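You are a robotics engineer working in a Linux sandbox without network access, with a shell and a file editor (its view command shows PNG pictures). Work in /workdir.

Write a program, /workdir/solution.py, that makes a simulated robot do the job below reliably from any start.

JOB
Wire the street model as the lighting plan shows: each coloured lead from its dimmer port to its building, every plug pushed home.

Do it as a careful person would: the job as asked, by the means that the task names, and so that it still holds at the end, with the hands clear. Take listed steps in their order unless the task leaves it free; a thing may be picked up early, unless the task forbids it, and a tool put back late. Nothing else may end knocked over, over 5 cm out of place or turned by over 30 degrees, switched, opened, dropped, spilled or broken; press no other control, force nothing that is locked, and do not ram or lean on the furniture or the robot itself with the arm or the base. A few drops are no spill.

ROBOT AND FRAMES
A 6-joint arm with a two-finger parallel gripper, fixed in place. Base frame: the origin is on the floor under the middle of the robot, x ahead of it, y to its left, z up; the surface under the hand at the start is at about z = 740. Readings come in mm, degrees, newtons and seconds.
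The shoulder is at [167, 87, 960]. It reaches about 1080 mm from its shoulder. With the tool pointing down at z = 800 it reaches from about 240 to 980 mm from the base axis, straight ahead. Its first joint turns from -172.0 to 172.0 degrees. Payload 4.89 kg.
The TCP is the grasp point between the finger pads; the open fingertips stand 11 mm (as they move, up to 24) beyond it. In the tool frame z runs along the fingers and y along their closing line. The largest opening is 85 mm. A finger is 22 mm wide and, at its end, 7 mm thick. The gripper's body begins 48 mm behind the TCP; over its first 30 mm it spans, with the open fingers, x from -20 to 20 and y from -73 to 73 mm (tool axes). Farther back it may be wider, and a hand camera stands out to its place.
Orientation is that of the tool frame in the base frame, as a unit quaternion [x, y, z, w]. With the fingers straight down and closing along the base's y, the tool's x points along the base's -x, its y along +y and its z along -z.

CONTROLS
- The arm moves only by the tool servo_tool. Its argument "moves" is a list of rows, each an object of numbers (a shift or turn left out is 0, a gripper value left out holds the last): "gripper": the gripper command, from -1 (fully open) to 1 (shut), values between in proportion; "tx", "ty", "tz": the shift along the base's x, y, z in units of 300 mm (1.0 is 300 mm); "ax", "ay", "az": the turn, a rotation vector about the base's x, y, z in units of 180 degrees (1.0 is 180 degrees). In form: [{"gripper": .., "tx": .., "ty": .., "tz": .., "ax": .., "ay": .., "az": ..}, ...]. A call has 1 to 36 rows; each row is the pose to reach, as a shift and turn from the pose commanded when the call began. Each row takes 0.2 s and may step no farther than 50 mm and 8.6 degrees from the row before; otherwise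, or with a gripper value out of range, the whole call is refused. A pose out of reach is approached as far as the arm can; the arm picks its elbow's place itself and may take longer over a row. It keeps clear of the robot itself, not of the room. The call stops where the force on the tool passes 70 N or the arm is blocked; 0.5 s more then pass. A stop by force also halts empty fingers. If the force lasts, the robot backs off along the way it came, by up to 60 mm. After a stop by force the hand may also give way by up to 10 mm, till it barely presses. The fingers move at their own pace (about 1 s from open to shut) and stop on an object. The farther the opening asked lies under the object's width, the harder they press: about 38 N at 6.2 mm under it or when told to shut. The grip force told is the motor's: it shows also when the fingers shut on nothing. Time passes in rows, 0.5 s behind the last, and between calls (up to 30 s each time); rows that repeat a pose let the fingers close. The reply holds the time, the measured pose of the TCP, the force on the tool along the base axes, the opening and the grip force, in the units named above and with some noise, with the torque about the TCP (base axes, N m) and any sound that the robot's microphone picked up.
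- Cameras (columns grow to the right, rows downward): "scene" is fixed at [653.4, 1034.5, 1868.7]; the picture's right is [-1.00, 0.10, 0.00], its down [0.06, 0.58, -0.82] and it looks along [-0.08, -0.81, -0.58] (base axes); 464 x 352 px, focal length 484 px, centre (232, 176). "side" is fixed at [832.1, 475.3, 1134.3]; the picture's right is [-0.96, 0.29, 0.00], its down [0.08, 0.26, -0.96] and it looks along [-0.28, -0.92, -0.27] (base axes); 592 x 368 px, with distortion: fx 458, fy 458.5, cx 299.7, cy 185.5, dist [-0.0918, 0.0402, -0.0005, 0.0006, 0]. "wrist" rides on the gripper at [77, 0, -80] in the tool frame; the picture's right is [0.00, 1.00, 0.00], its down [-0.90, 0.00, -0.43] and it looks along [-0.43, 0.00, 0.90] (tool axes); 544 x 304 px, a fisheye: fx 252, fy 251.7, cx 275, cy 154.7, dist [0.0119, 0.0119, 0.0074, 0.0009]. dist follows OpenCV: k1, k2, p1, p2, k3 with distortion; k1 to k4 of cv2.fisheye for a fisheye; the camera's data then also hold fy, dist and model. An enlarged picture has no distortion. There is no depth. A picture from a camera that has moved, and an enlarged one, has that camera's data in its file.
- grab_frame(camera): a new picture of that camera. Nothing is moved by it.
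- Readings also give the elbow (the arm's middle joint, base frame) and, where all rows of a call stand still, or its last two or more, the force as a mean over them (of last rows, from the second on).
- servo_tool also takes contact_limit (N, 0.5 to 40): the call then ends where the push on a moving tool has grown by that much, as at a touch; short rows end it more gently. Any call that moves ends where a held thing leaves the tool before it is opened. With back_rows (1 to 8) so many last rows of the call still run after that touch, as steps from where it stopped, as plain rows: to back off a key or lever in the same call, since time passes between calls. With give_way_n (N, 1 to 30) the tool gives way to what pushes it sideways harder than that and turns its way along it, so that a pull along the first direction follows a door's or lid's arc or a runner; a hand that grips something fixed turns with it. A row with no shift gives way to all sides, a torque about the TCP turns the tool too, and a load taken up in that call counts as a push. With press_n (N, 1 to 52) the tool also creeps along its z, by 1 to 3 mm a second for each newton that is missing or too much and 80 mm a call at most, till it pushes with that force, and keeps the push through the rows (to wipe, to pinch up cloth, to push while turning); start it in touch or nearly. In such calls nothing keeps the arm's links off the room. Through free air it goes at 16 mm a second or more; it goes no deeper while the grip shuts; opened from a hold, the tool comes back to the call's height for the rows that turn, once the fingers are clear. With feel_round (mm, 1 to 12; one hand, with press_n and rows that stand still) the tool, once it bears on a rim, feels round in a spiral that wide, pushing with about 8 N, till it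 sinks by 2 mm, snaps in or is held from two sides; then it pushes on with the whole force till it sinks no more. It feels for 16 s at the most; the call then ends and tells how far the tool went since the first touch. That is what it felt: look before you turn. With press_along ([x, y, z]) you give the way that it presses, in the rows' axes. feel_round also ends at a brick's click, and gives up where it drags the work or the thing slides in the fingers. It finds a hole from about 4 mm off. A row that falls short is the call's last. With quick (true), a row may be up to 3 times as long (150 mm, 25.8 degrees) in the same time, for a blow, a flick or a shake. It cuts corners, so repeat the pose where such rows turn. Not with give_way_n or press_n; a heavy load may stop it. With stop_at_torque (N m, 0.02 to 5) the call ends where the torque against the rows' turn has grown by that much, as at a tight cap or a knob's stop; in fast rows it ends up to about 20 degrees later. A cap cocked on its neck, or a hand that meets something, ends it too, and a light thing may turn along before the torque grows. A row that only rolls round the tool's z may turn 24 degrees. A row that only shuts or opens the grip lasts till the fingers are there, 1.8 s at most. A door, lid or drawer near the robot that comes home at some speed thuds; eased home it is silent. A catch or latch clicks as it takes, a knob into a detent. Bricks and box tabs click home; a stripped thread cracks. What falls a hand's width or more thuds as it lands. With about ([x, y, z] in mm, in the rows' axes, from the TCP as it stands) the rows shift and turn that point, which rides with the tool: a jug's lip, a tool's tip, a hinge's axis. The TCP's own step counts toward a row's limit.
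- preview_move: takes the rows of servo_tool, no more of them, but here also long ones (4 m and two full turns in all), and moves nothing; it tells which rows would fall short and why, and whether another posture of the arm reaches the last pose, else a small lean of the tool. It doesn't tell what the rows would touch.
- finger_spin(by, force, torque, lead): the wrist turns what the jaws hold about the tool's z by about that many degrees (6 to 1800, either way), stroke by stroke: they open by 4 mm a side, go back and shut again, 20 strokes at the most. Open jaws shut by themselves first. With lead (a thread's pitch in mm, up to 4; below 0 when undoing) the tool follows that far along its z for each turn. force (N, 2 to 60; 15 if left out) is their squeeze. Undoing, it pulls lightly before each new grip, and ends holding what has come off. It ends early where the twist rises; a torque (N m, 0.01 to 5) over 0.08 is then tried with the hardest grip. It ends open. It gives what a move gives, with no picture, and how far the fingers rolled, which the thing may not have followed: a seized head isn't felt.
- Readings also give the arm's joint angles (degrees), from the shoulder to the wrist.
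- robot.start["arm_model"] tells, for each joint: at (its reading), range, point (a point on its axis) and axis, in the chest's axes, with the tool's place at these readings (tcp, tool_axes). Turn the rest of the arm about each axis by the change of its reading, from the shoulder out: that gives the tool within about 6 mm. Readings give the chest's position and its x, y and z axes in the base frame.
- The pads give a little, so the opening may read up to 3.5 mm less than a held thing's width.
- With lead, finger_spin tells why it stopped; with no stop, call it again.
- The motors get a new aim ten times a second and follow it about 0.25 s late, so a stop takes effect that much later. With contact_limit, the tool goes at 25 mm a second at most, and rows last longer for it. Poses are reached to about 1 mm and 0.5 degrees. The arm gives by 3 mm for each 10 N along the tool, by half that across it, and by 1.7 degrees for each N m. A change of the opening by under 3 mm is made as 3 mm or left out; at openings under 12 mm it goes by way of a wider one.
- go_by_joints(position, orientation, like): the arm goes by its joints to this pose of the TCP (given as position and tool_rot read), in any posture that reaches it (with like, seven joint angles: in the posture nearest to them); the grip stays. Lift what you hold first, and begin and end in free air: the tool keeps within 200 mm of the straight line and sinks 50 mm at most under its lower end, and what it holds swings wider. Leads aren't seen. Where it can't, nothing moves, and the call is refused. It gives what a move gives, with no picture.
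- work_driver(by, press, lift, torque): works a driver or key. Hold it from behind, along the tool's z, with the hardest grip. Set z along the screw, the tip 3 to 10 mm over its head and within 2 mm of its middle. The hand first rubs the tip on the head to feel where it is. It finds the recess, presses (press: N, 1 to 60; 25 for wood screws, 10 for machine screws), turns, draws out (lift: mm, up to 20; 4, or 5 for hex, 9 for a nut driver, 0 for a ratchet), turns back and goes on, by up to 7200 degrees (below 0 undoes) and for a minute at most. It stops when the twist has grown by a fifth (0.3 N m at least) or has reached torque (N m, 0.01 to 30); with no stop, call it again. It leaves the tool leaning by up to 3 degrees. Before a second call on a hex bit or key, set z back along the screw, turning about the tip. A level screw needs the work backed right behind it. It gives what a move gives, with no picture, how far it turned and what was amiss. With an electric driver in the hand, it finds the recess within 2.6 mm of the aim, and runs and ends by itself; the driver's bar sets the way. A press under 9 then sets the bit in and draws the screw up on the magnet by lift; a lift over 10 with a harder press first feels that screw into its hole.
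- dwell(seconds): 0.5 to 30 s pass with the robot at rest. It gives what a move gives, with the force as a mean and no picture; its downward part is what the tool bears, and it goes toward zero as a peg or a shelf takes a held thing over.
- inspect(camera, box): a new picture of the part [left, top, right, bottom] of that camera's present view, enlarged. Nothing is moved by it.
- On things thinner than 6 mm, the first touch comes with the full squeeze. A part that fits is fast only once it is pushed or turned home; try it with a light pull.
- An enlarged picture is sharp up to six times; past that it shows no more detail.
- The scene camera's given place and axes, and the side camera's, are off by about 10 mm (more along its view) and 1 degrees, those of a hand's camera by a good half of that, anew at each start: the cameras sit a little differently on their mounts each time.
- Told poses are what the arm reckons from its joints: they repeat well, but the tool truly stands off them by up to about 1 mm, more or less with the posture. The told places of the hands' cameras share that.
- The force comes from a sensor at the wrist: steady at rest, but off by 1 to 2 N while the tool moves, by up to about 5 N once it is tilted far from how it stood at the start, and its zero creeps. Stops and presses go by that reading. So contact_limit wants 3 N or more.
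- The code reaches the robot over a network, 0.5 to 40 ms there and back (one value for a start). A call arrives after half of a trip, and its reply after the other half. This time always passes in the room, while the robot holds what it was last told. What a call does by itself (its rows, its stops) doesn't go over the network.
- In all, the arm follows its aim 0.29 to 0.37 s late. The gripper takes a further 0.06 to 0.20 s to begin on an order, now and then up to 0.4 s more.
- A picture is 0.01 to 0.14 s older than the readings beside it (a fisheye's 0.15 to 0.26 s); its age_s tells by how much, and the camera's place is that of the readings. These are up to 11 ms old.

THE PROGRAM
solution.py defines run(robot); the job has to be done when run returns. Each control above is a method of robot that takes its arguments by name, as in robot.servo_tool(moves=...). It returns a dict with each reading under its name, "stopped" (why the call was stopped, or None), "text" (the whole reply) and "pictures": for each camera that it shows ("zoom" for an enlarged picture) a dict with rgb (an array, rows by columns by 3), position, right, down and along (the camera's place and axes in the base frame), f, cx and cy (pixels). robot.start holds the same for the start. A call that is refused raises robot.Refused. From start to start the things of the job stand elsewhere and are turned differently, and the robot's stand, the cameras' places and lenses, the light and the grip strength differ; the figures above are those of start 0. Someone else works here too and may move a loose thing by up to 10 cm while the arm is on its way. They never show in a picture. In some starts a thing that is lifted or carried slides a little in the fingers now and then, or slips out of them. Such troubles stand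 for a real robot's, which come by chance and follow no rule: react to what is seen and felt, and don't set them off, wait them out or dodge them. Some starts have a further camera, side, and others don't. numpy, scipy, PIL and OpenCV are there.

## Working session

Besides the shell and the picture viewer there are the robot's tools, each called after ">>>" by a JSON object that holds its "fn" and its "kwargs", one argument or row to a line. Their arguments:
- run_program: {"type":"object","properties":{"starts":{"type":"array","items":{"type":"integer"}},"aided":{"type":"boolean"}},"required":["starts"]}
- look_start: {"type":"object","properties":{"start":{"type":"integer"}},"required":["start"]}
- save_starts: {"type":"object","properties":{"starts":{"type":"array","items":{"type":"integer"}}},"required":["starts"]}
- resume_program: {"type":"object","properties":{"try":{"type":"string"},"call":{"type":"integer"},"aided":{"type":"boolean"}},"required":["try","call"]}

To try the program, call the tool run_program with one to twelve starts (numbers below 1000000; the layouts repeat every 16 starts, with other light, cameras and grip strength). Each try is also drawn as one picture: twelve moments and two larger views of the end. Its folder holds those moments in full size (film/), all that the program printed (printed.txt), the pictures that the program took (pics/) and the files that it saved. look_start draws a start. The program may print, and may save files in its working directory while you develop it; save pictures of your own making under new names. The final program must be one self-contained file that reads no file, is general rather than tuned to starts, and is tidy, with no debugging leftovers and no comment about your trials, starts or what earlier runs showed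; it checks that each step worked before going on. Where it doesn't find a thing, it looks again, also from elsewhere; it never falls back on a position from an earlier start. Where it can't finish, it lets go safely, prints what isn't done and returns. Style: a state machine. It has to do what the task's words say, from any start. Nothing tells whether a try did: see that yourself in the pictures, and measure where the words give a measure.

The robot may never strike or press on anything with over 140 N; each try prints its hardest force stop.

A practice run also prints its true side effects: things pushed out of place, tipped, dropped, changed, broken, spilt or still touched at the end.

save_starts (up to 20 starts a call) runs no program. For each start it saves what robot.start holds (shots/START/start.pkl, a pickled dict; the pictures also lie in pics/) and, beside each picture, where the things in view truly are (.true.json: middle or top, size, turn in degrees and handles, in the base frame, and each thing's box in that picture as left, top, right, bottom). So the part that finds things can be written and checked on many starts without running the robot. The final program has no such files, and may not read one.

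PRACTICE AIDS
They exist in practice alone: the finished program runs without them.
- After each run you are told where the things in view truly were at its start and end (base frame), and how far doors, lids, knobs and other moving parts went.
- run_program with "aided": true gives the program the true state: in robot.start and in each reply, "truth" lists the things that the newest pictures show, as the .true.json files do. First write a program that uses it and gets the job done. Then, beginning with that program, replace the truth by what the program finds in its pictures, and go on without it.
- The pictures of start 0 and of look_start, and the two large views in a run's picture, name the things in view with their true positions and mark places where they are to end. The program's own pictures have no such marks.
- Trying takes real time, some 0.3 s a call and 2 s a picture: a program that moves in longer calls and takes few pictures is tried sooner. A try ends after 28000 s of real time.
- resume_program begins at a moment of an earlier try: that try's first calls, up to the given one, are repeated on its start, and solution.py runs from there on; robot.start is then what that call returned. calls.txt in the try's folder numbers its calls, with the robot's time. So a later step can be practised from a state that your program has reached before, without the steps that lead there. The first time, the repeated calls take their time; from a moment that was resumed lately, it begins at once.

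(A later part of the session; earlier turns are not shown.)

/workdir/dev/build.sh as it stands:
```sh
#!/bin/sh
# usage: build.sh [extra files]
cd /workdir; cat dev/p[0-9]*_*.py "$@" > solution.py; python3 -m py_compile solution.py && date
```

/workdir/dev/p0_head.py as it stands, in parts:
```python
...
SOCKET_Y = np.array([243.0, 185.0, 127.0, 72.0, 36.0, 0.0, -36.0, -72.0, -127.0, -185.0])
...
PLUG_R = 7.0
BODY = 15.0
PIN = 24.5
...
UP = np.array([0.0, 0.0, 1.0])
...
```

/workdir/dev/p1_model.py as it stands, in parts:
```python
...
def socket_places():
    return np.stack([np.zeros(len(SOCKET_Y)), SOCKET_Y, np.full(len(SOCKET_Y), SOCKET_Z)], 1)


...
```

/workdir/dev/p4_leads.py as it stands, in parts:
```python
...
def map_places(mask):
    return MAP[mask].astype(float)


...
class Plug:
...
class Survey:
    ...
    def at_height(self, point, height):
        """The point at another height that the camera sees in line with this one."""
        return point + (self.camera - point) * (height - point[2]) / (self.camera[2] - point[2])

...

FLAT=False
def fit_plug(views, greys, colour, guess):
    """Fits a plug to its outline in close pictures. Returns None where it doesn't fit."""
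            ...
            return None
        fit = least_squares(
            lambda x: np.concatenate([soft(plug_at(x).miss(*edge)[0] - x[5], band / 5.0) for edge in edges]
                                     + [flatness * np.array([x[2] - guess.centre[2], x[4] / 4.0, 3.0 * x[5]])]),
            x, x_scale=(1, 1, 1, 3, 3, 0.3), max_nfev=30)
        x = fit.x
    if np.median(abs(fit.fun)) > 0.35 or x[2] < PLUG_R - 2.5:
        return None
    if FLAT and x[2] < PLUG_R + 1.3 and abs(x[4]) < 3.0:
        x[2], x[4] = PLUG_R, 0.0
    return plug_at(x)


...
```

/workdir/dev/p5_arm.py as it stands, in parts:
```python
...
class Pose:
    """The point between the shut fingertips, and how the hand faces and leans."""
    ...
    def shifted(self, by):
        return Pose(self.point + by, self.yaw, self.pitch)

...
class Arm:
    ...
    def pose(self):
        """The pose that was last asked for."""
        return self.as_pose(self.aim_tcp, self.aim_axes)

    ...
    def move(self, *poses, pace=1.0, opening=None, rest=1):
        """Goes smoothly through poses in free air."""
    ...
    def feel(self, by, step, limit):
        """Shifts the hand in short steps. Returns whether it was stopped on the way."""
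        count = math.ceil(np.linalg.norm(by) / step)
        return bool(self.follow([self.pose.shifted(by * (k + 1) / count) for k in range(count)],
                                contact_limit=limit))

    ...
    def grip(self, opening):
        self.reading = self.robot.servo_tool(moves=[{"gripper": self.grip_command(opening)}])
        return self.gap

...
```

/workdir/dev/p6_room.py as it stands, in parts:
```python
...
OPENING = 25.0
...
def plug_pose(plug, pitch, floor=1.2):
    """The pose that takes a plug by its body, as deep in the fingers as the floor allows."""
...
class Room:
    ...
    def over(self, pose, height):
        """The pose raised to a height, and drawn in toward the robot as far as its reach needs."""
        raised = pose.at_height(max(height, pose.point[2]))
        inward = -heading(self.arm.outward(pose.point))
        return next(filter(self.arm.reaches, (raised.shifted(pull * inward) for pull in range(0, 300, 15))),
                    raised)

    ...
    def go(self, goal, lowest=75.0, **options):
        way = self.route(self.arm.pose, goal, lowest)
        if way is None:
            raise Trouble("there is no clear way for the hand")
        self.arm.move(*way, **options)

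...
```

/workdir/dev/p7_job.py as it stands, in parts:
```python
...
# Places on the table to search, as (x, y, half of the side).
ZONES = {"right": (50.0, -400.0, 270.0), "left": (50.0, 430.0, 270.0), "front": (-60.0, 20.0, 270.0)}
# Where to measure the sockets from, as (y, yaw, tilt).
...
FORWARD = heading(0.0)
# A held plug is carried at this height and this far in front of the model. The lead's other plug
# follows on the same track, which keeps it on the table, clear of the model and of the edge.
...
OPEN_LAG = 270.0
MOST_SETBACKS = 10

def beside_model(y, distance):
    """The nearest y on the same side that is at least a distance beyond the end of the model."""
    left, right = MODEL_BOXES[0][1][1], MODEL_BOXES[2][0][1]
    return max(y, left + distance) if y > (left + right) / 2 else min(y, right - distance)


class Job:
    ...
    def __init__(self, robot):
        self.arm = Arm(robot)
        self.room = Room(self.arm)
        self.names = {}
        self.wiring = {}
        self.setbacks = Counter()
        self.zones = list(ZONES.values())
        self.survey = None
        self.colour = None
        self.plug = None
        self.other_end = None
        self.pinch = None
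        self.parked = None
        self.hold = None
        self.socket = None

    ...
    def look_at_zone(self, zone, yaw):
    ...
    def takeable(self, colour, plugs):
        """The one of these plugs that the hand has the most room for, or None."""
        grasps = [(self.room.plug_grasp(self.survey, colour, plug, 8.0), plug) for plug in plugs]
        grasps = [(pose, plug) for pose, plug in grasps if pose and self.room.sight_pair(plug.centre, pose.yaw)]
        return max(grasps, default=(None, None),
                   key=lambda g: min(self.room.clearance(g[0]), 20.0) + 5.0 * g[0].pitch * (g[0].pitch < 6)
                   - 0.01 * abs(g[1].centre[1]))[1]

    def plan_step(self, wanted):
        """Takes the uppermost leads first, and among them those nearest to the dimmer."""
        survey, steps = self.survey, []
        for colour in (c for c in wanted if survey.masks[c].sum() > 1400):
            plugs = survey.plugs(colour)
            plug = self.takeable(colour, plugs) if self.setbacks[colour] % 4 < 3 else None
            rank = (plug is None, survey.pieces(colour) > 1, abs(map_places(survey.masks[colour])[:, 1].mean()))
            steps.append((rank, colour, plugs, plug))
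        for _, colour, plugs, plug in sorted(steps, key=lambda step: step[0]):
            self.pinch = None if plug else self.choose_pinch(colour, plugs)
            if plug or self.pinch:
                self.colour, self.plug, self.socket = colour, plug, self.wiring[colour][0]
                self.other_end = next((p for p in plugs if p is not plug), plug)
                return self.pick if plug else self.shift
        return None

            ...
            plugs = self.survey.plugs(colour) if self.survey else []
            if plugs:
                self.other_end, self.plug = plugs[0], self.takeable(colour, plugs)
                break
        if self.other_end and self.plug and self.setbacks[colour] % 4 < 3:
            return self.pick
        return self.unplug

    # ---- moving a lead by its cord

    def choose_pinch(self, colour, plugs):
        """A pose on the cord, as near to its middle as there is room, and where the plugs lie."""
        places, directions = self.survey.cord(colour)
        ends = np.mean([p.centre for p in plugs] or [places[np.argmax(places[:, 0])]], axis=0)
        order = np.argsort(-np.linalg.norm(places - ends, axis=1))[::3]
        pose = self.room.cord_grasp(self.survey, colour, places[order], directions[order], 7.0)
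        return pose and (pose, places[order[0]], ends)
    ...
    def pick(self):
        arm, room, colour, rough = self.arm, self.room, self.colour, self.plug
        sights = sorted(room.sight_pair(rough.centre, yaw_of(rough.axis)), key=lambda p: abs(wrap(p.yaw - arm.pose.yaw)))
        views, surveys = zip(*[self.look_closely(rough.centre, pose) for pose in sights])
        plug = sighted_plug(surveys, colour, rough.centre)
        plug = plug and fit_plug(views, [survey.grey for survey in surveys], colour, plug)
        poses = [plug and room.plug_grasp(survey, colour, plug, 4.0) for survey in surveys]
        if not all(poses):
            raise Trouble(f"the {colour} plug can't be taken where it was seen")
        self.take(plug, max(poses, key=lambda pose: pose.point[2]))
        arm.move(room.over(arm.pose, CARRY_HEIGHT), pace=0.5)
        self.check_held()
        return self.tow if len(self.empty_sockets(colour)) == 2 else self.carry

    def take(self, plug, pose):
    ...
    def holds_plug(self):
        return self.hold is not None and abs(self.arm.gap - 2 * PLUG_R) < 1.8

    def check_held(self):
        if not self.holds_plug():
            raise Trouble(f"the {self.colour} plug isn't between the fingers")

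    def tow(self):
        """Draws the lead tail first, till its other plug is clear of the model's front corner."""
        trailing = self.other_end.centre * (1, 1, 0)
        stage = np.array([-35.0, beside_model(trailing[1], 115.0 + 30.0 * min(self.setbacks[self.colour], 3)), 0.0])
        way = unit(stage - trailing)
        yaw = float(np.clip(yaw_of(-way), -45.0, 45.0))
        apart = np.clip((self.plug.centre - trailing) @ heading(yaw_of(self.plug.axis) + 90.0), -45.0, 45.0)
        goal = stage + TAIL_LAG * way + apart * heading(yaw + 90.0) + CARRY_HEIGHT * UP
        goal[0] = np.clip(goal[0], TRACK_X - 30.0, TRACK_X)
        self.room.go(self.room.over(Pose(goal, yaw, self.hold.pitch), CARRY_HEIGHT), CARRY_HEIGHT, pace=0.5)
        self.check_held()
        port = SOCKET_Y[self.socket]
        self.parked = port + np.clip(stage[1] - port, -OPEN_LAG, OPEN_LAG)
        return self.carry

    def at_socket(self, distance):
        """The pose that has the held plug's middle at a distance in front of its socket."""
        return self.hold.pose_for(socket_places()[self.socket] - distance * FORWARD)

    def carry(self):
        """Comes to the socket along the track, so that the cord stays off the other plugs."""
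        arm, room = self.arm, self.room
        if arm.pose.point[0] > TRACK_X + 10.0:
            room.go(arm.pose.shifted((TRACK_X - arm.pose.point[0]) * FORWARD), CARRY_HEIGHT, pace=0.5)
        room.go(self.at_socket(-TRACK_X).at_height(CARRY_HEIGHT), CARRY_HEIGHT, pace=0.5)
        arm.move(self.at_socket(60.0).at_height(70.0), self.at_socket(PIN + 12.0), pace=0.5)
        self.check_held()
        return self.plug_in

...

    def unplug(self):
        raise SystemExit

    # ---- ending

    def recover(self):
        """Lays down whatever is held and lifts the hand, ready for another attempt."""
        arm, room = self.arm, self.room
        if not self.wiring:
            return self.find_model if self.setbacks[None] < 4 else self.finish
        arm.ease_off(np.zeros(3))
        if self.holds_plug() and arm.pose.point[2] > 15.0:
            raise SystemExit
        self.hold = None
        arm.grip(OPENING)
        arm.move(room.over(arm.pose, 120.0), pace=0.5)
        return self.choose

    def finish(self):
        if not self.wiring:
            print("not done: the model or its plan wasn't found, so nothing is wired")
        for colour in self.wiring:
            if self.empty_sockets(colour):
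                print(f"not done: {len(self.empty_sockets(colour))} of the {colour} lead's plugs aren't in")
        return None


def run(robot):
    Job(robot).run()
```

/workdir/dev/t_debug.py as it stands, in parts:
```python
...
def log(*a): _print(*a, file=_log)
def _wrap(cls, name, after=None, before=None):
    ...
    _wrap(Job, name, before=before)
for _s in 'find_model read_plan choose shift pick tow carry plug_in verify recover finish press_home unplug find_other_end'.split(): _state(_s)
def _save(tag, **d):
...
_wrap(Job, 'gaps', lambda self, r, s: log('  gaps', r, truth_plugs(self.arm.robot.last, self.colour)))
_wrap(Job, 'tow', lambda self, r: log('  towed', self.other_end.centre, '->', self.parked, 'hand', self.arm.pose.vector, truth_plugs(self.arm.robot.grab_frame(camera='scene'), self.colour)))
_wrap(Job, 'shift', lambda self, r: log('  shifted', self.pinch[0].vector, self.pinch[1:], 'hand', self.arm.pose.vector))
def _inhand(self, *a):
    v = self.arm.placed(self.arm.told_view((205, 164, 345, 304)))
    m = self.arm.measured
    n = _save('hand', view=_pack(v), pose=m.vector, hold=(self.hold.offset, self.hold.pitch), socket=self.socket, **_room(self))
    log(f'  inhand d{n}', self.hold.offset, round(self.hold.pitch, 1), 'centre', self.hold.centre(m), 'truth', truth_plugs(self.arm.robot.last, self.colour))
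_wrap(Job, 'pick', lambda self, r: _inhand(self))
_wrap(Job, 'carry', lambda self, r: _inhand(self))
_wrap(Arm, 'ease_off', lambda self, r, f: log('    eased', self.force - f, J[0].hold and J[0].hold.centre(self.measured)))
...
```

```bash
cd /workdir && python3 - <<'E'
s=open('dev/p4_leads.py').read()
s=s.replace("FLAT=False\n","").replace("    if FLAT and x[2] < PLUG_R + 1.3 and abs(x[4]) < 3.0:","    if x[2] < PLUG_R + 1.3 and abs(x[4]) < 2.5:")
open('dev/p4_leads.py','w').write(s)
s=open('dev/p7_job.py').read()
def rep(a,b,new):
    global s
    i=s.index(a); j=s.index(b,i); s=s[:i]+new+s[j:]
s=s.replace('ZONES = {"right": (50.0, -400.0, 270.0), "left": (50.0, 430.0, 270.0), "front": (-60.0, 20.0, 270.0)}','ZONES = {"left": (50.0, 430.0, 270.0), "right": (50.0, -400.0, 270.0), "front": (-60.0, 20.0, 270.0)}')
rep("# A held plug is carried","MOST_SETBACKS",'''# A held plug is carried at this height and on this track in front of the model.
CARRY_HEIGHT = 95.0
TRACK_X = -55.0
# At this height a lead hangs free from the held plug.
HOIST_HEIGHT = 470.0
# The way down that lays a hanging lead out straight, as (distance from its lower plug, height).
LAYING_ARC = np.array([(0, 420), (130, 395), (250, 335), (350, 240), (405, 150), (430, CARRY_HEIGHT)])
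''')
s=s.replace("        self.other_end = None\n        self.pinch = None\n        self.parked = None\n","        self.pinch = None\n        self.taken_at = None\n        self.side = 1.0\n")
s=s.replace("                self.other_end = next((p for p in plugs if p is not plug), plug)\n","                self.side = np.sign(map_places(survey.masks[colour])[:, 1].mean())\n")
rep("        self.other_end = None\n        zones = []","    # ---- moving a lead by its cord",'''        laid_at = (-40.0, SOCKET_Y[self.wiring[colour][0]] + 340.0 * self.side, 190.0)
        for zone in (laid_at, ZONES["front"], ZONES["right"], ZONES["left"]):
            self.survey = self.look_at_zone(zone, 0.0)
            plugs = self.survey.plugs(colour) if self.survey else []
            if plugs:
                self.plug = self.takeable(colour, plugs)
                return self.pick if self.plug and self.setbacks[colour] % 3 < 2 else self.unplug
        return self.unplug

''')
s=s.replace('''        self.take(plug, max(poses, key=lambda pose: pose.point[2]))
''','''        self.taken_at = max(poses, key=lambda pose: pose.point[2])
        self.take(plug, self.taken_at)
''').replace("return self.tow if len","return self.hoist if len")
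rep("    def tow(self):","    def at_socket",'''    def hoist(self):
        """Lifts the whole lead by the held plug, and lays it out from the side toward its socket.

        That leaves the other plug on top of everything, clear of the model and the table's edge.
        """
        arm, room = self.arm, self.room
        end = self.at_socket(-TRACK_X).at_height(CARRY_HEIGHT)
        span = LAYING_ARC[-1, 0]
        start = np.array([25.0, beside_model(end.point[1] + self.side * span, 110.0), HOIST_HEIGHT])
        top = room.over(Pose(start, 0.0, end.pitch), HOIST_HEIGHT)
        room.go(top, HOIST_HEIGHT, pace=0.45)
        self.check_held()
        arc = [top.shifted((end.point - top.point) * distance / span).at_height(height)
               for distance, height in LAYING_ARC]
        arm.move(top.at_height(HOIST_HEIGHT - 20.0), pace=0.3, rest=0)
        arm.move(arc[0], pace=0.04, rest=3)
        arm.move(*arc[1:], pace=0.45)
        self.check_held()
        return self.carry

''')
rep("        arm, room = self.arm, self.room\n        if arm.pose.point[0] > TRACK_X","        self.check_held()\n        return self.plug_in",'''        arm, room = self.arm, self.room
        if arm.pose.point[0] > TRACK_X + 10.0:
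            room.go(arm.pose.shifted((TRACK_X - arm.pose.point[0]) * FORWARD), CARRY_HEIGHT, pace=0.5)
        room.go(self.at_socket(-TRACK_X).at_height(CARRY_HEIGHT), CARRY_HEIGHT, pace=0.5)
        arm.move(self.at_socket(PIN + 20.0).at_height(55.0), self.at_socket(PIN + 14.0), pace=0.4)
''')
rep("    def unplug(self):","    def finish(self):",'''    def unplug(self):
        """Draws a lead's only plugged end out again, to lay the lead out afresh."""
        arm, colour = self.arm, self.colour
        self.setbacks[colour] += 1
        self.socket = next(k for k in self.wiring[colour] if k in self.room.filled)
        plug = Plug(socket_places()[self.socket] - BODY * FORWARD, FORWARD)
        self.take(plug, plug_pose(plug, 5.0))
        del self.room.filled[self.socket]
        arm.move(arm.pose.shifted(-35.0 * FORWARD), pace=0.06)
        self.check_held()
        if self.setbacks[colour] % 4 == 0:
            self.side = -self.side
        return self.hoist

    # ---- ending

    def recover(self):
        """Lays down whatever is held and lifts the hand, ready for another attempt."""
        arm, room = self.arm, self.room
        if not self.wiring:
            return self.find_model if self.setbacks[None] < 4 else self.finish
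        if self.holds_plug():
            self.lay_down()
        self.hold = None
        arm.grip(OPENING)
        arm.move(room.over(arm.pose, 120.0), pace=0.5)
        return self.choose

    def lay_down(self):
        """Puts the held plug back on the table where it was taken."""
        self.room.go(self.taken_at.shifted(20.0 * UP), CARRY_HEIGHT, pace=0.5)
        self.arm.feel(-19.0 * UP, 2.0, 4.0)

''')
open('dev/p7_job.py','w').write(s)
s=open('dev/t_debug.py').read()
s=s.replace("pick tow carry","pick hoist lay_down carry")
i=s.index("_wrap(Job, 'tow'"); j=s.index("\n",i)
s=s[:i]+s[j+1:]
s=s.replace("_wrap(Job, 'pick', lambda self, r: _inhand(self))\n","")
open('dev/t_debug.py','w').write(s)
E
grep -n "other_end\|parked" dev/p7_job.py; sed -n '/def route/,/return None/p' dev/p6_room.py
```

```text
138:            return self.find_other_end
173:    def find_other_end(self):
    def route(self, start, goal, lowest=75.0):
        """The poses of a clear way from start to goal, or None."""
        for height in (lowest, 190.0, 300.0):
            for first, second in ((height, height), (height, lowest), (lowest, height)):
                way = [self.over(start, first), self.over(goal, second), goal]
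                if self.passable([start, *way]):
                    return way
        return None
```

```bash
cd /workdir && dev/build.sh dev/t_debug.py && cat > dev/brief.sh <<'E'
#!/bin/sh
# usage: brief.sh run-prefix : the notable lines of each log
for d in /workdir/runs/$1*; do echo "== $(basename $d)"; grep -E "^(shift|recover|unplug|lay_down|press_home|PRINT)|press_n|Error|^  gaps \{[3-7]: [^,]*\}|heard: [^s]|left the" $d/log.txt | sed 's/the commanded pose.*//' | cut -c1-${2:-200}; done
E
chmod +x dev/brief.sh
```

```text
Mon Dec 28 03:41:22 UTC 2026
```

>>> {"fn": "run_program", "kwargs": {
  "starts": [0,1,2,5],
  "aided": true
}}

```text
start 0: the program ran to its end; ended at 1095 s after 524 calls; force stops 0; side effects: none; picture: runs/019_start0/film.png
truly, at the start (base frame, mm): red model lead middle [199.0, -564.0, 743.0]; red plug middle [282.0, -662.0, 747.0], turned -149.0 degrees; red plug middle [245.0, -685.0, 747.0], turned -149.0 degrees; blue model lead middle [748.0, -223.0, 744.0]; blue plug middle [803.0, -291.0, 747.0], turned -105.0 degrees; blue plug middle [791.0, -334.0, 747.0], turned -105.0 degrees; yellow model lead middle [328.0, -574.0, 743.0]; yellow plug middle [404.0, -681.0, 747.0], turned -158.0 degrees; yellow plug middle [363.0, -697.0, 747.0], turned -158.0 degrees; green model lead middle [804.0, -213.0, 743.0]; green plug middle [911.0, -285.0, 747.0], turned -134.0 degrees; green plug middle [881.0, -317.0, 747.0], turned -134.0 degrees; white model lead middle [64.0, -735.0, 743.0]; white plug middle [189.0, -768.0, 747.0], turned -115.0 degrees; white plug middle [170.0, -808.0, 747.0], turned -115.0 degrees
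truly, at the end (base frame, mm): red model lead middle [485.0, -198.0, 757.0]; red plug middle [528.0, -327.0, 778.0], turned -135.0 degrees; red plug middle [608.0, -247.0, 778.0], turned 45.0 degrees; blue model lead middle [426.0, -324.0, 762.0]; blue plug middle [502.0, -353.0, 778.0], turned -135.0 degrees; blue plug middle [387.0, -468.0, 778.0], turned -135.0 degrees; yellow model lead middle [514.0, -238.0, 759.0]; yellow plug middle [649.0, -206.0, 778.0], turned -135.0 degrees; yellow plug middle [477.0, -378.0, 778.0], turned -135.0 degrees; green model lead middle [325.0, -378.0, 754.0]; green plug middle [346.0, -509.0, 778.0], turned -136.0 degrees; green plug middle [452.0, -404.0, 778.0], turned -135.0 degrees; white model lead middle [424.0, -285.0, 766.0]; white plug middle [426.0, -429.0, 778.0], turned -135.0 degrees; white plug middle [567.0, -288.0, 778.0], turned -135.0 degrees; lighting plan middle [718.0, -621.0, 872.0], turned -143.0 degrees
filled 10 {'blue': 3, 'red': 4} cpu 35

start 1: the program ran to its end; ended at 2040 s after 941 calls; force stops 0; side effects: none; picture: runs/019_start1/film.png
truly, at the start (base frame, mm): red model lead middle [387.0, -775.0, 746.0]; red plug middle [516.0, -775.0, 747.0], turned -104.0 degrees; red plug middle [506.0, -818.0, 747.0], turned -104.0 degrees; blue model lead middle [798.0, -137.0, 743.0]; blue plug middle [916.0, -188.0, 747.0], turned -124.0 degrees; blue plug middle [892.0, -225.0, 747.0], turned -124.0 degrees; yellow model lead middle [430.0, -451.0, 743.0]; yellow plug middle [480.0, -570.0, 747.0], turned -167.0 degrees; yellow plug middle [437.0, -580.0, 747.0], turned -167.0 degrees; green model lead middle [936.0, -76.0, 743.0]; green plug middle [1049.0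, -139.0, 747.0], turned -129.0 degrees; green plug middle [1021.0, -173.0, 747.0], turned -129.0 degrees; white model lead middle [303.0, -596.0, 743.0]; white plug middle [360.0, -712.0, 747.0], turned -164.0 degrees; white plug middle [318.0, -724.0, 747.0], turned -164.0 degrees
truly, at the end (base frame, mm): red model lead middle [629.0, -211.0, 754.0]; red plug middle [669.0, -327.0, 777.0], turned -135.0 degrees; red plug middle [749.0, -247.0, 778.0], turned -135.0 degrees; blue model lead middle [503.0, -326.0, 753.0]; blue plug middle [644.0, -352.0, 778.0], turned -135.0 degrees; blue plug middle [529.0, -468.0, 778.0], turned -135.0 degrees; yellow model lead middle [640.0, -237.0, 759.0]; yellow plug middle [790.0, -206.0, 778.0], turned 46.0 degrees; yellow plug middle [619.0, -378.0, 778.0], turned 44.0 degrees; green model lead middle [465.0, -377.0, 757.0]; green plug middle [488.0, -509.0, 778.0], turned -136.0 degrees; green plug middle [592.0, -404.0, 778.0], turned -133.0 degrees; white model lead middle [567.0, -289.0, 758.0]; white plug middle [568.0, -429.0, 778.0], turned -135.0 degrees; white plug middle [708.0, -288.0, 778.0], turned -135.0 degrees; lighting plan middle [864.0, -605.0, 872.0], turned -152.0 degrees
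filled 10 {'blue': 4, 'green': 1, 'yellow': 7, 'red': 9} cpu 64

start 2: the program ran to its end; ended at 1179 s after 571 calls; force stops 0; side effects: none; picture: runs/019_start2/film.png
truly, at the start (base frame, mm): red model lead middle [307.0, -497.0, 743.0]; red plug middle [403.0, -584.0, 747.0], turned -142.0 degrees; red plug middle [368.0, -611.0, 747.0], turned -142.0 degrees; blue model lead middle [829.0, 4.0, 743.0]; blue plug middle [882.0, -114.0, 747.0], turned -166.0 degrees; blue plug middle [840.0, -125.0, 747.0], turned -165.0 degrees; yellow model lead middle [438.0, -508.0, 743.0]; yellow plug middle [554.0, -564.0, 747.0], turned -126.0 degrees; yellow plug middle [528.0, -600.0, 747.0], turned -126.0 degrees; green model lead middle [963.0, -61.0, 743.0]; green plug middle [1057.0, -150.0, 747.0], turned -143.0 degrees; green plug middle [1022.0, -176.0, 747.0], turned -143.0 degrees; white model lead middle [227.0, -607.0, 743.0]; white plug middle [346.0, -658.0, 747.0], turned -123.0 degrees; white plug middle [322.0, -695.0, 747.0], turned -123.0 degrees
truly, at the end (base frame, mm): red model lead middle [638.0, -95.0, 769.0]; red plug middle [634.0, -221.0, 778.0], turned -136.0 degrees; red plug middle [714.0, -141.0, 778.0], turned -135.0 degrees; blue model lead middle [473.0, -233.0, 756.0]; blue plug middle [608.0, -247.0, 778.0], turned -134.0 degrees; blue plug middle [494.0, -361.0, 778.0], turned 44.0 degrees; yellow model lead middle [612.0, -127.0, 763.0]; yellow plug middle [755.0, -100.0, 778.0], turned 46.0 degrees; yellow plug middle [583.0, -272.0, 778.0], turned -136.0 degrees; green model lead middle [430.0, -272.0, 758.0]; green plug middle [453.0, -403.0, 778.0], turned -136.0 degrees; green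 plug middle [557.0, -298.0, 778.0], turned -134.0 degrees; white model lead middle [530.0, -183.0, 760.0]; white plug middle [532.0, -323.0, 778.0], turned -135.0 degrees; white plug middle [673.0, -182.0, 777.0], turned -135.0 degrees; lighting plan middle [902.0, -460.0, 872.0], turned -119.0 degrees
filled 10 {'blue': 1, 'green': 1, 'red': 7} cpu 39

start 5: the program ran to its end; ended at 2059 s after 928 calls; force stops 0; side effects: none; picture: runs/019_start5/film.png
truly, at the start (base frame, mm): red model lead middle [318.0, -732.0, 743.0]; red plug middle [426.0, -802.0, 747.0], turned -132.0 degrees; red plug middle [397.0, -834.0, 747.0], turned -132.0 degrees; blue model lead middle [691.0, -181.0, 743.0]; blue plug middle [800.0, -238.0, 747.0], turned -116.0 degrees; blue plug middle [781.0, -278.0, 747.0], turned -116.0 degrees; yellow model lead middle [326.0, -560.0, 743.0]; yellow plug middle [424.0, -647.0, 747.0], turned -148.0 degrees; yellow plug middle [387.0, -670.0, 747.0], turned -148.0 degrees; green model lead middle [812.0, -177.0, 743.0]; green plug middle [891.0, -275.0, 747.0], turned -143.0 degrees; white model lead middle [158.0, -736.0, 743.0]; white plug middle [279.0, -781.0, 747.0], turned -120.0 degrees; white plug middle [257.0, -819.0, 747.0], turned -120.0 degrees
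truly, at the end (base frame, mm): red model lead middle [483.0, -210.0, 756.0]; red plug middle [608.0, -247.0, 778.0], turned 45.0 degrees; red plug middle [528.0, -327.0, 778.0], turned -136.0 degrees; blue model lead middle [359.0, -352.0, 754.0]; blue plug middle [503.0, -353.0, 778.0], turned -135.0 degrees; blue plug middle [315.0, -529.0, 747.0], turned -173.0 degrees; yellow model lead middle [496.0, -233.0, 776.0]; yellow plug middle [649.0, -206.0, 778.0], turned -135.0 degrees; yellow plug middle [477.0, -378.0, 778.0], turned -135.0 degrees; green model lead middle [335.0, -375.0, 757.0]; green plug middle [452.0, -403.0, 778.0], turned -136.0 degrees; green plug middle [346.0, -509.0, 778.0], turned -135.0 degrees; white model lead middle [426.0, -288.0, 757.0]; white plug middle [426.0, -428.0, 778.0], turned -137.0 degrees; white plug middle [567.0, -288.0, 778.0], turned -134.0 degrees; lighting plan middle [710.0, -678.0, 872.0], turned -151.0 degrees
filled 9 {'green': 6, 'blue': 10, 'yellow': 9} cpu 54
```

```bash
cd /workdir; dev/brief.sh 019_start0 190; dev/brief.sh 019_start2 190
```

```text
== 019_start0
  gaps {6: -0.25} [([-62.0, 223.0, 7.0], 52, 90), ([-14.0, -35.0, 38.0], 0, 90)]
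shift #84 t=159 blue 4 at [-15. 430. 417.   0.  -1.] gap 25.2
  gaps {4: 0.0} [([-14.0, 37.0, 38.0], 0, 91), ([-204.0, 59.0, -258.0], -103, 35)]
unplug #145 t=272 blue 8 at [-15. 430. 417.   0.  -1.] gap 25.5
    #151 {} [-51.9  35.9  30. ] F [ 0.8 -0.9  0.6] gap 13.6 ['heard: pop']
  gaps {4: 0.0} [([-14.0, 37.0, 38.0], 0, 91), ([-168.0, 342.0, 7.0], 150, 90)]
unplug #172 t=340 blue 8 at [-74. 376. 301.   0.  -1.] gap 25.2
    #178 {} [-52.   36.5  30.5] F [ 0.7 -0.1  0.8] gap 13.6 ['heard: pop']
  gaps {4: 0.0} [([-14.0, 37.0, 38.0], 0, 91), ([-166.0, 350.0, 7.0], 152, 90)]
  gaps {5: 0.25} [([-14.0, 1.0, 38.0], 0, 91)]
    #280 {'press_n': 40.0, 'feel_round': 5.0} [-14.2 243.6  32.3] F [-2.7 -0.1  1.7] gap 13.6 ['the tool went since the first touch: [11.1, -9.8, 1.2]', 'heard: snap', 'stopped in row 3: it 
  gaps {3: 0.0} [([-14.0, 73.0, 38.0], 0, 90), ([-71.0, -197.0, 7.0], -49, 90)]
unplug #330 t=664 red 1 at [ -74. -268.  301.    0.   -1.] gap 25.2
    #336 {} [-52.2  71.5  30.6] F [ 0.4  0.  -0.1] gap 13.6 ['heard: pop']
  gaps {3: 0.0} [([-14.0, 73.0, 38.0], 0, 90), ([-65.0, -203.0, 13.0], -65, 62)]
unplug #357 t=731 red 1 at [ -74. -268.  301.    0.   -1.] gap 25.2
    #363 {} [-51.2  71.4  30.3] F [ 0.2 -0.2  0.3] gap 13.9 ['heard: pop']
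  gaps {3: -0.25} [([-14.0, 73.0, 38.0], 0, 90), ([-62.0, -202.0, 7.0], -47, 90)]
unplug #384 t=798 red 1 at [ -74. -268.  301.    0.   -1.] gap 25.2
    #390 {} [-51.8  72.4  31. ] F [ 0.9 -0.1  0.2] gap 13.9 ['heard: pop']
  gaps {3: 0.0} [([-14.0, 73.0, 38.0], 0, 90), ([-63.0, -202.0, 7.0], -47, 90)]
unplug #411 t=866 red 1 at [ -74. -268.  301.    0.   -1.] gap 25.2
    #417 {} [-52.3  72.   31.1] F [ 0.4 -0.4 -0.2] gap 13.9 ['heard: pop']
  gaps {3: -0.25} [([-14.0, 73.0, 38.0], 0, 90), ([-103.0, 418.0, 7.0], -103, 90)]
  gaps {7: -0.25} [([-14.0, -72.0, 38.0], 0, 90), ([-46.0, -332.0, 7.0], -46, 90)]
== 019_start2
shift #25 t=42 blue 4 at [-86. 430. 399.   0.   9.] gap 25.2
  gaps {4: -0.25} [([-14.0, 37.0, 38.0], 0, 91), ([-159.0, 360.0, 8.0], -100, 94)]
shift #98 t=187 green 6 at [-86. 430. 399.   0.   9.] gap 25.2
  gaps {6: 0.0} [([-76.0, 210.0, 7.0], 50, 90), ([-15.0, -36.0, 37.0], 0, 92)]
  gaps {5: 0.0} [([-15.0, -0.0, 38.0], 0, 90)]
  gaps {3: 0.5} [([-14.0, 72.0, 38.0], 0, 90), ([-68.0, -202.0, 10.0], -55, 78)]
unplug #268 t=519 red 1 at [ -74. -268.  301.    0.   -1.] gap 25.2
    #274 {} [-52.   71.8  30.7] F [ 0.8 -0.  -0.7] gap 14.0 ['heard: pop']
  gaps {3: 0.0} [([-14.0, 72.0, 38.0], 0, 90), ([-40.0, -228.0, 7.0], -51, 90)]
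unplug #295 t=586 red 1 at [ -74. -268.  301.    0.   -1.] gap 25.2
    #301 {} [-52.   72.2  30.7] F [ 0.8 -0.6 -0.1] gap 13.5 ['heard: pop']
  gaps {3: 0.0} [([-14.0, 72.0, 38.0], 0, 90), ([-48.0, -224.0, 7.0], -51, 90)]
unplug #321 t=651 red 1 at [ -74. -268.  301.    0.   -1.] gap 25.2
    #327 {} [-51.9  72.   30.9] F [ 1.2 -0.5 -0.6] gap 13.5 ['heard: pop']
  gaps {3: 0.0} [([-14.0, 72.0, 38.0], 0, 90), ([-49.0, -226.0, 7.0], -50, 90)]
unplug #347 t=716 red 1 at [ -74. -268.  301.    0.   -1.] gap 25.2
    #353 {} [-52.2  71.7  31. ] F [ 1.1 -0.8 -0.7] gap 14.0 ['heard: pop']
  gaps {3: 0.0} [([-14.0, 72.0, 38.0], 0, 91), ([-191.0, 72.0, -295.0], -136, 2)]
unplug #389 t=796 red 1 at [-86. 430. 399.   0.   9.] gap 25.2
    #395 {} [-52.   72.2  30.1] F [ 1.1 -0.2 -0.3] gap 13.5 ['heard: pop']
  gaps {3: -0.25} [([-14.0, 72.0, 37.0], 0, 92), ([-114.0, 455.0, 7.0], 87, 90)]
unplug #416 t=861 red 1 at [-74. 412. 301.   0.  -1.] gap 25.2
    #422 {} [-53.   72.2  30.3] F [ 0.9 -0.4 -0.2] gap 13.5 ['heard: pop']
  gaps {3: 0.0} [([-14.0, 72.0, 37.0], 0, 92), ([-191.0, 74.0, -296.0], -136, 2)]
unplug #458 t=941 red 1 at [-86. 430. 399.   0.   9.] gap 25.2
    #464 {} [-52.4  71.9  30.9] F [ 0.8 -0.1 -0.2] gap 13.5 ['heard: pop']
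    #477 {'press_n': 40.0, 'feel_round': 5.0} [-17.5  72.6  32. ] F [-2.1 -0.1  0.5] gap 13.5 ['the tool went since the first touch: [3.0, -2.0, 1.6]', 'heard: snap', 'stopped in row 3: it s
  gaps {3: 0.0} [([-14.0, 72.0, 38.0], -1, 90), ([-109.0, 458.0, 7.0], 89, 90)]
  gaps {7: 0.0} [([-15.0, -72.0, 38.0], 0, 90), ([-70.0, -342.0, 7.0], -54, 90)]
```

```bash
cd /workdir && dev/brief.sh 019_start1 170 | grep -v "^recover"; dev/brief.sh 019_start5 170 | grep -v "^recover"
```

```text
== 019_start1
shift #25 t=44 blue 4 at [-86. 430. 399.   0.   9.] gap 25.1
  gaps {4: -0.25} [([-15.0, 37.0, 38.0], 0, 90), ([-184.0, 34.0, -288.0], -105, 2)]
unplug #87 t=161 blue 8 at [-86. 430. 399.   0.   9.] gap 25.1
    #93 {} [-51.6  35.5  30.6] F [ 0.4  0.1 -0.5] gap 13.6 ['heard: pop']
  gaps {4: 0.25} [([-15.0, 37.0, 38.0], 0, 91), ([-185.0, 35.0, -288.0], -105, 2)]
unplug #130 t=244 blue 8 at [-86. 430. 399.   0.   9.] gap 25.1
    #136 {} [-52.1  36.2  30.1] F [ 0.4 -0.  -0.5] gap 13.6 ['heard: pop']
  gaps {4: 0.5} [([-15.0, 38.0, 38.0], 0, 91), ([-184.0, 34.0, -288.0], -105, 2)]
unplug #172 t=327 blue 8 at [-86. 430. 399.   0.   9.] gap 25.1
    #178 {} [-52.3  35.5  30.1] F [ 0.4 -0.  -0.6] gap 13.6 ['heard: pop']
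    #191 {'press_n': 40.0, 'feel_round': 5.0} [-17.2  37.2  31.8] F [-6.4  0.1  2.9] gap 13.6 ['the tool went since the first touch: [7.2, -6.2, 3.4]', 'heard: snap', 'st
  gaps {4: -0.25} [([-15.0, 37.0, 38.0], 0, 90), ([-29.0, -307.0, 7.0], -78, 90)]
shift #229 t=459 green 6 at [-86. 430. 399.   0.   9.] gap 25.1
  gaps {6: 0.5} [([-126.0, 265.0, 7.0], 68, 90), ([-15.0, -34.0, 37.0], 1, 94)]
shift #308 t=611 yellow 5 at [-125.   20.  417.   -0.   -1.] gap 25.7
  gaps {5: 0.25} [([-49.0, -391.0, 15.0], 12, 65), ([-15.0, 2.0, 38.0], 180, 90)]
    #382 {'contact_limit': 24.0} [ -9.8 243.1  31.7] F [-2.2 -0.1 -0.6] gap 0.0 ['stopped in row 15: the held thing left the tool; 
    #383 {'press_n': 40.0, 'feel_round': 5.0} [ -9.9 242.7  32.5] F [-7.9  5.5 -1.2] gap 0.0 ['the tool went since the first touch: [-0.5, -0.6, 0.8]']
PRINT plug_in: the yellow plug didn't go home
unplug #397 t=803 yellow 0 at [-125.   20.  417.   -0.   -1.] gap 24.8
    #403 {} [-52.4   0.2  30.2] F [-0.3 -0.1 -1.2] gap 13.6 ['heard: pop']
  gaps {5: 0.25} [([-61.0, -399.0, 16.0], -38, 52), ([-15.0, 2.0, 38.0], 180, 90)]
PRINT pick: the yellow plug can't be taken where it was seen
PRINT pick: the yellow plug can't be taken where it was seen
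unplug #440 t=906 yellow 0 at [ -74. -340.  301.    0.   -1.] gap 25.1
    #446 {} [-52.1  -0.3  30.2] F [ 0.1 -0.3 -1.3] gap 13.6 ['heard: pop']
  gaps {5: 0.25} [([-61.0, -395.0, 15.0], -7, 56), ([-15.0, 1.0, 38.0], 180, 91)]
    #485 {'press_n': 40.0, 'feel_round': 5.0} [-10.  248.6  30. ] F [-6.4 -1.5 -2.3] gap 13.9 ['the tool went since the first touch: [5.5, 2.8, -1.5]']
PRINT plug_in: the yellow plug didn't go home
lay_down #488 t=1036 yellow 0 at [-39. 243.  32.   0.  25.] gap 13.9
    #513 {'press_n': 40.0, 'feel_round': 5.0} [-15.8 243.7  32.6] F [-7.8 -0.1  1.8] gap 13.6 ['the tool went since the first touch: [6.2, -4.8, 1.7]', 'heard: snap', 'st
  gaps {3: 0.0} [([-15.0, 73.0, 38.0], 0, 90), ([-73.0, -225.0, 11.0], -77, 73)]
unplug #554 t=1196 red 1 at [ -74. -268.  301.    0.   -1.] gap 25.7
    #560 {} [-52.   71.8  30.4] F [-0.4  0.1 -0.9] gap 13.6 ['heard: pop']
  gaps {3: 0.0} [([-15.0, 73.0, 38.0], 0, 90), ([-71.0, -205.0, 7.0], -56, 90)]
unplug #581 t=1264 red 1 at [ -74. -268.  301.    0.   -1.] gap 25.1
    #587 {} [-51.7  71.7  29.7] F [-0.4  0.2 -1.3] gap 13.6 ['heard: pop']
  gaps {3: 0.0} [([-15.0, 73.0, 38.0], 0, 90), ([-87.0, -195.0, 7.0], -58, 90)]
unplug #608 t=1332 red 1 at [ -74. -268.  301.    0.   -1.] gap 25.1
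    #614 {} [-51.8  71.9  30.4] F [-0.4  0.1 -1.4] gap 13.6 ['heard: pop']
  gaps {3: 0.0} [([-15.0, 73.0, 37.0], 0, 92), ([-49.0, -242.0, 14.0], -79, 61)]
unplug #632 t=1397 red 1 at [ -74. -268.  301.    0.   -1.] gap 25.1
    #638 {} [-51.8  71.9  30.2] F [ 0.   0.1 -1.2] gap 13.6 ['heard: pop']
  gaps {3: 0.5} [([-15.0, 73.0, 37.0], 1, 94), ([-187.0, 68.0, -296.0], -108, 5)]
unplug #675 t=1481 red 1 at [-86. 430. 399.   0.   9.] gap 25.1
    #681 {} [-52.4  72.2  30.4] F [-0.6  0.1 -1.4] gap 13.6 ['heard: pop']
  gaps {3: 0.75} [([-15.0, 73.0, 37.0], 1, 94), ([-186.0, 69.0, -296.0], -108, 5)]
unplug #717 t=1564 red 1 at [-86. 430. 399.   0.   9.] gap 25.1
    #723 {} [-52.2  72.   30.3] F [-0.6  0.1 -1.3] gap 13.6 ['heard: pop']
  gaps {3: 0.5} [([-15.0, 73.0, 37.0], 0, 93), ([-186.0, 70.0, -296.0], -109, 5)]
unplug #760 t=1648 red 1 at [-86. 430. 399.   0.   9.] gap 25.1
    #766 {} [-52.4  71.6  30.4] F [-0.3 -0.1 -1. ] gap 13.6 ['heard: pop']
  gaps {3: 0.25} [([-15.0, 73.0, 37.0], 1, 93), ([-186.0, 69.0, -296.0], -108, 5)]
unplug #801 t=1730 red 1 at [-86. 430. 399.   0.   9.] gap 25.1
    #807 {} [-51.4  72.1  30.2] F [-0.1  0.6 -1.5] gap 13.6 ['heard: pop']
  gaps {3: 0.5} [([-15.0, 73.0, 37.0], 1, 94), ([-39.0, -261.0, 12.0], -78, 69)]
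unplug #828 t=1800 red 1 at [ -74. -268.  301.    0.   -1.] gap 25.1
    #834 {} [-52.3  72.1  31. ] F [ 0.1  0.4 -1.4] gap 13.6 ['heard: pop']
  gaps {3: 0.5} [([-15.0, 73.0, 37.0], 1, 94), ([-39.0, -260.0, 12.0], -78, 69)]
  gaps {7: 0.0} [([-15.0, -71.0, 38.0], 0, 90), ([-63.0, -326.0, 7.0], -47, 90)]
== 019_start5
  gaps {6: 0.0} [([-47.0, 304.0, 10.0], 76, 95), ([-15.0, -36.0, 37.0], -1, 92)]
unplug #56 t=114 green 9 at [-74. 304. 301.   0.  -1.] gap 25.3
    #62 {} [-52.2 -36.2  30.9] F [ 0.7 -0.  -0.1] gap 13.7 ['heard: pop']
  gaps {6: 0.0} [([-49.0, 301.0, 10.0], 74, 95), ([-15.0, -36.0, 37.0], 0, 93)]
unplug #84 t=182 green 9 at [-74. 304. 301.   0.  -1.] gap 25.3
    #90 {} [-51.7 -36.5  30.3] F [ 0.8  0.1 -0.4] gap 13.7 ['heard: pop']
    #103 {'press_n': 40.0, 'feel_round': 5.0} [-18.4 -37.4  30.9] F [ 5.7 -0.1 -2.1] gap 13.7 ['the tool went since the first touch: [2.4, -2.5, 0.4]', 'stopped in row 3:
PRINT plug_in: the green plug didn't go home
lay_down #106 t=249 green 6 at [-41. -36.  31.   0.   5.] gap 13.7
shift #116 t=271 blue 4 at [-15. 430. 417.   0.  -1.] gap 25.3
shift #131 t=300 blue 4 at [-15. 430. 417.   0.  -1.] gap 24.9
shift #146 t=330 blue 4 at [-15. 430. 417.   0.  -1.] gap 24.9
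shift #161 t=360 green 6 at [-15. 430. 417.   0.  -1.] gap 24.9
PRINT shift: there is no clear way for the hand
  gaps {6: 0.0} [([-15.0, -36.0, 38.0], 2, 89), ([-78.0, 313.0, 7.0], 73, 90)]
unplug #204 t=455 green 9 at [-74. 304. 301.   0.  -1.] gap 25.3
    #210 {} [-52.2 -35.9  30.5] F [ 0.3 -0.3 -0.2] gap 14.1 ['heard: pop']
  gaps {6: -0.25} [([-15.0, -36.0, 38.0], 0, 90), ([-75.0, 317.0, 7.0], 77, 90)]
shift #257 t=571 blue 4 at [-15. 430. 417.   0.  -1.] gap 25.3
  gaps {4: -0.25} [([-15.0, 36.0, 38.0], 0, 90), ([47.0, 296.0, 7.0], -159, 90)]
unplug #303 t=672 blue 8 at [-74. 376. 301.   0.  -1.] gap 25.3
    #309 {} [-52.2  36.1  30.1] F [-0.  -0.6 -0.2] gap 13.7 ['heard: pop']
  gaps {4: -0.25} [([-15.0, 35.0, 38.0], 0, 90), ([66.0, 297.0, 7.0], -170, 90)]
unplug #330 t=740 blue 8 at [-74. 376. 301.   0.  -1.] gap 25.3
    #336 {} [-52.1  36.3  30.5] F [ 0.3 -0.4 -0.4] gap 13.7 ['heard: pop']
  gaps {4: 0.0} [([-15.0, 35.0, 38.0], 0, 90), ([65.0, 297.0, 7.0], -170, 90)]
unplug #357 t=806 blue 8 at [-74. 376. 301.   0.  -1.] gap 25.3
    #363 {} [-52.   35.7  30.3] F [ 0.4 -0.7 -0.8] gap 13.7 ['heard: pop']
  gaps {4: 0.0} [([-15.0, 36.0, 38.0], 0, 91), ([58.0, 296.0, 7.0], -166, 90)]
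unplug #384 t=873 blue 8 at [-74. 376. 301.   0.  -1.] gap 25.3
    #390 {} [-51.8  36.4  30.7] F [ 0.5 -0.1 -0.3] gap 13.7 ['heard: pop']
  gaps {4: -0.25} [([-15.0, 35.0, 38.0], 0, 91), ([-15.0, -250.0, 10.0], -40, 93)]
unplug #411 t=941 blue 8 at [ -74. -304.  301.    0.   -1.] gap 25.3
    #417 {} [-52.8  36.1  30.4] F [ 0.4 -0.6 -0.6] gap 13.7 ['heard: pop']
  gaps {4: -0.25} [([-15.0, 36.0, 38.0], 0, 90), ([-10.0, -245.0, 10.0], -41, 95)]
unplug #438 t=1009 blue 8 at [ -74. -304.  301.    0.   -1.] gap 25.3
    #444 {} [-51.9  35.1  30.7] F [-0.  -0.6 -0.3] gap 13.7 ['heard: pop']
  gaps {4: -0.25} [([-15.0, 35.0, 38.0], 0, 90), ([-6.0, -247.0, 10.0], -40, 95)]
  gaps {3: 0.0} [([-41.0, -274.0, 7.0], 113, 90), ([-15.0, 71.0, 38.0], 0, 91)]
  gaps {7: 1.0} [([-16.0, -72.0, 38.0], 0, 91), ([-49.0, -341.0, 7.0], -46, 90)]
shift #594 t=1320 yellow 5 at [ -15. -400.  417.    0.   -1.] gap 25.3
  gaps {5: -0.25} [([-190.0, -28.0, -264.0], 150, 16), ([-15.0, -1.0, 38.0], 0, 90)]
unplug #654 t=1432 yellow 0 at [-15. 430. 417.   0.  -1.] gap 25.3
    #660 {} [-51.8   0.2  30.8] F [ 0.8  0.5 -0.2] gap 13.7 ['heard: pop']
  gaps {5: 0.0} [([-211.0, 9.0, -292.0], 125, 4), ([-15.0, -1.0, 38.0], 0, 90)]
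unplug #695 t=1515 yellow 0 at [-15. 430. 417.   0.  -1.] gap 25.3
    #701 {} [-52.1   0.6  30.3] F [0.6 0.3 0.3] gap 13.7 ['heard: pop']
  gaps {5: 0.0} [([-220.0, 16.0, -289.0], 128, 7), ([-15.0, -1.0, 38.0], 0, 90)]
unplug #737 t=1600 yellow 0 at [-15. 430. 417.   0.  -1.] gap 25.3
    #743 {} [-52.2  -0.2  30.5] F [0.2 0.2 1.2] gap 13.7 ['heard: pop']
  gaps {5: 0.25} [([14.0, 285.0, 7.0], 34, 90), ([-15.0, -1.0, 37.0], 0, 92)]
unplug #764 t=1668 yellow 0 at [-74. 340. 301.   0.  -1.] gap 25.3
    #770 {} [-52.5  -0.8  30.2] F [0.7 0.4 0.4] gap 13.7 ['heard: pop']
  gaps {5: 0.0} [([19.0, 286.0, 7.0], 30, 90), ([-15.0, -1.0, 38.0], 0, 91)]
unplug #790 t=1735 yellow 0 at [-74. 340. 301.   0.  -1.] gap 25.3
    #796 {} [-52.2  -0.8  30.4] F [ 0.8 -0.   0.2] gap 13.7 ['heard: pop']
  gaps {5: 0.0} [([19.0, 285.0, 7.0], 28, 90), ([-15.0, -1.0, 38.0], 0, 91)]
unplug #817 t=1802 yellow 0 at [-74. 340. 301.   0.  -1.] gap 25.3
    #823 {} [-51.8  -0.5  29.7] F [1.1 0.2 0.3] gap 13.7 ['heard: pop']
  gaps {5: 0.0} [([19.0, 286.0, 7.0], 31, 90), ([-15.0, -1.0, 38.0], 0, 91)]
unplug #844 t=1870 yellow 0 at [-74. 340. 301.   0.  -1.] gap 25.3
    #850 {} [-51.9  -0.1  30.9] F [1.1 0.6 1.1] gap 13.7 ['heard: pop']
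  gaps {5: 0.0} [([-109.0, -385.0, 7.0], -92, 90), ([-15.0, -1.0, 38.0], 0, 90)]
unplug #871 t=1938 yellow 0 at [ -74. -340.  301.    0.   -1.] gap 25.3
    #877 {} [-52.    0.1  30.3] F [0.5 0.6 1.2] gap 13.7 ['heard: pop']
  gaps {5: 0.0} [([-47.0, -380.0, 7.0], -74, 90), ([-15.0, -1.0, 38.0], 0, 90)]
PRINT not done: 1 of the blue lead's plugs aren't in
```

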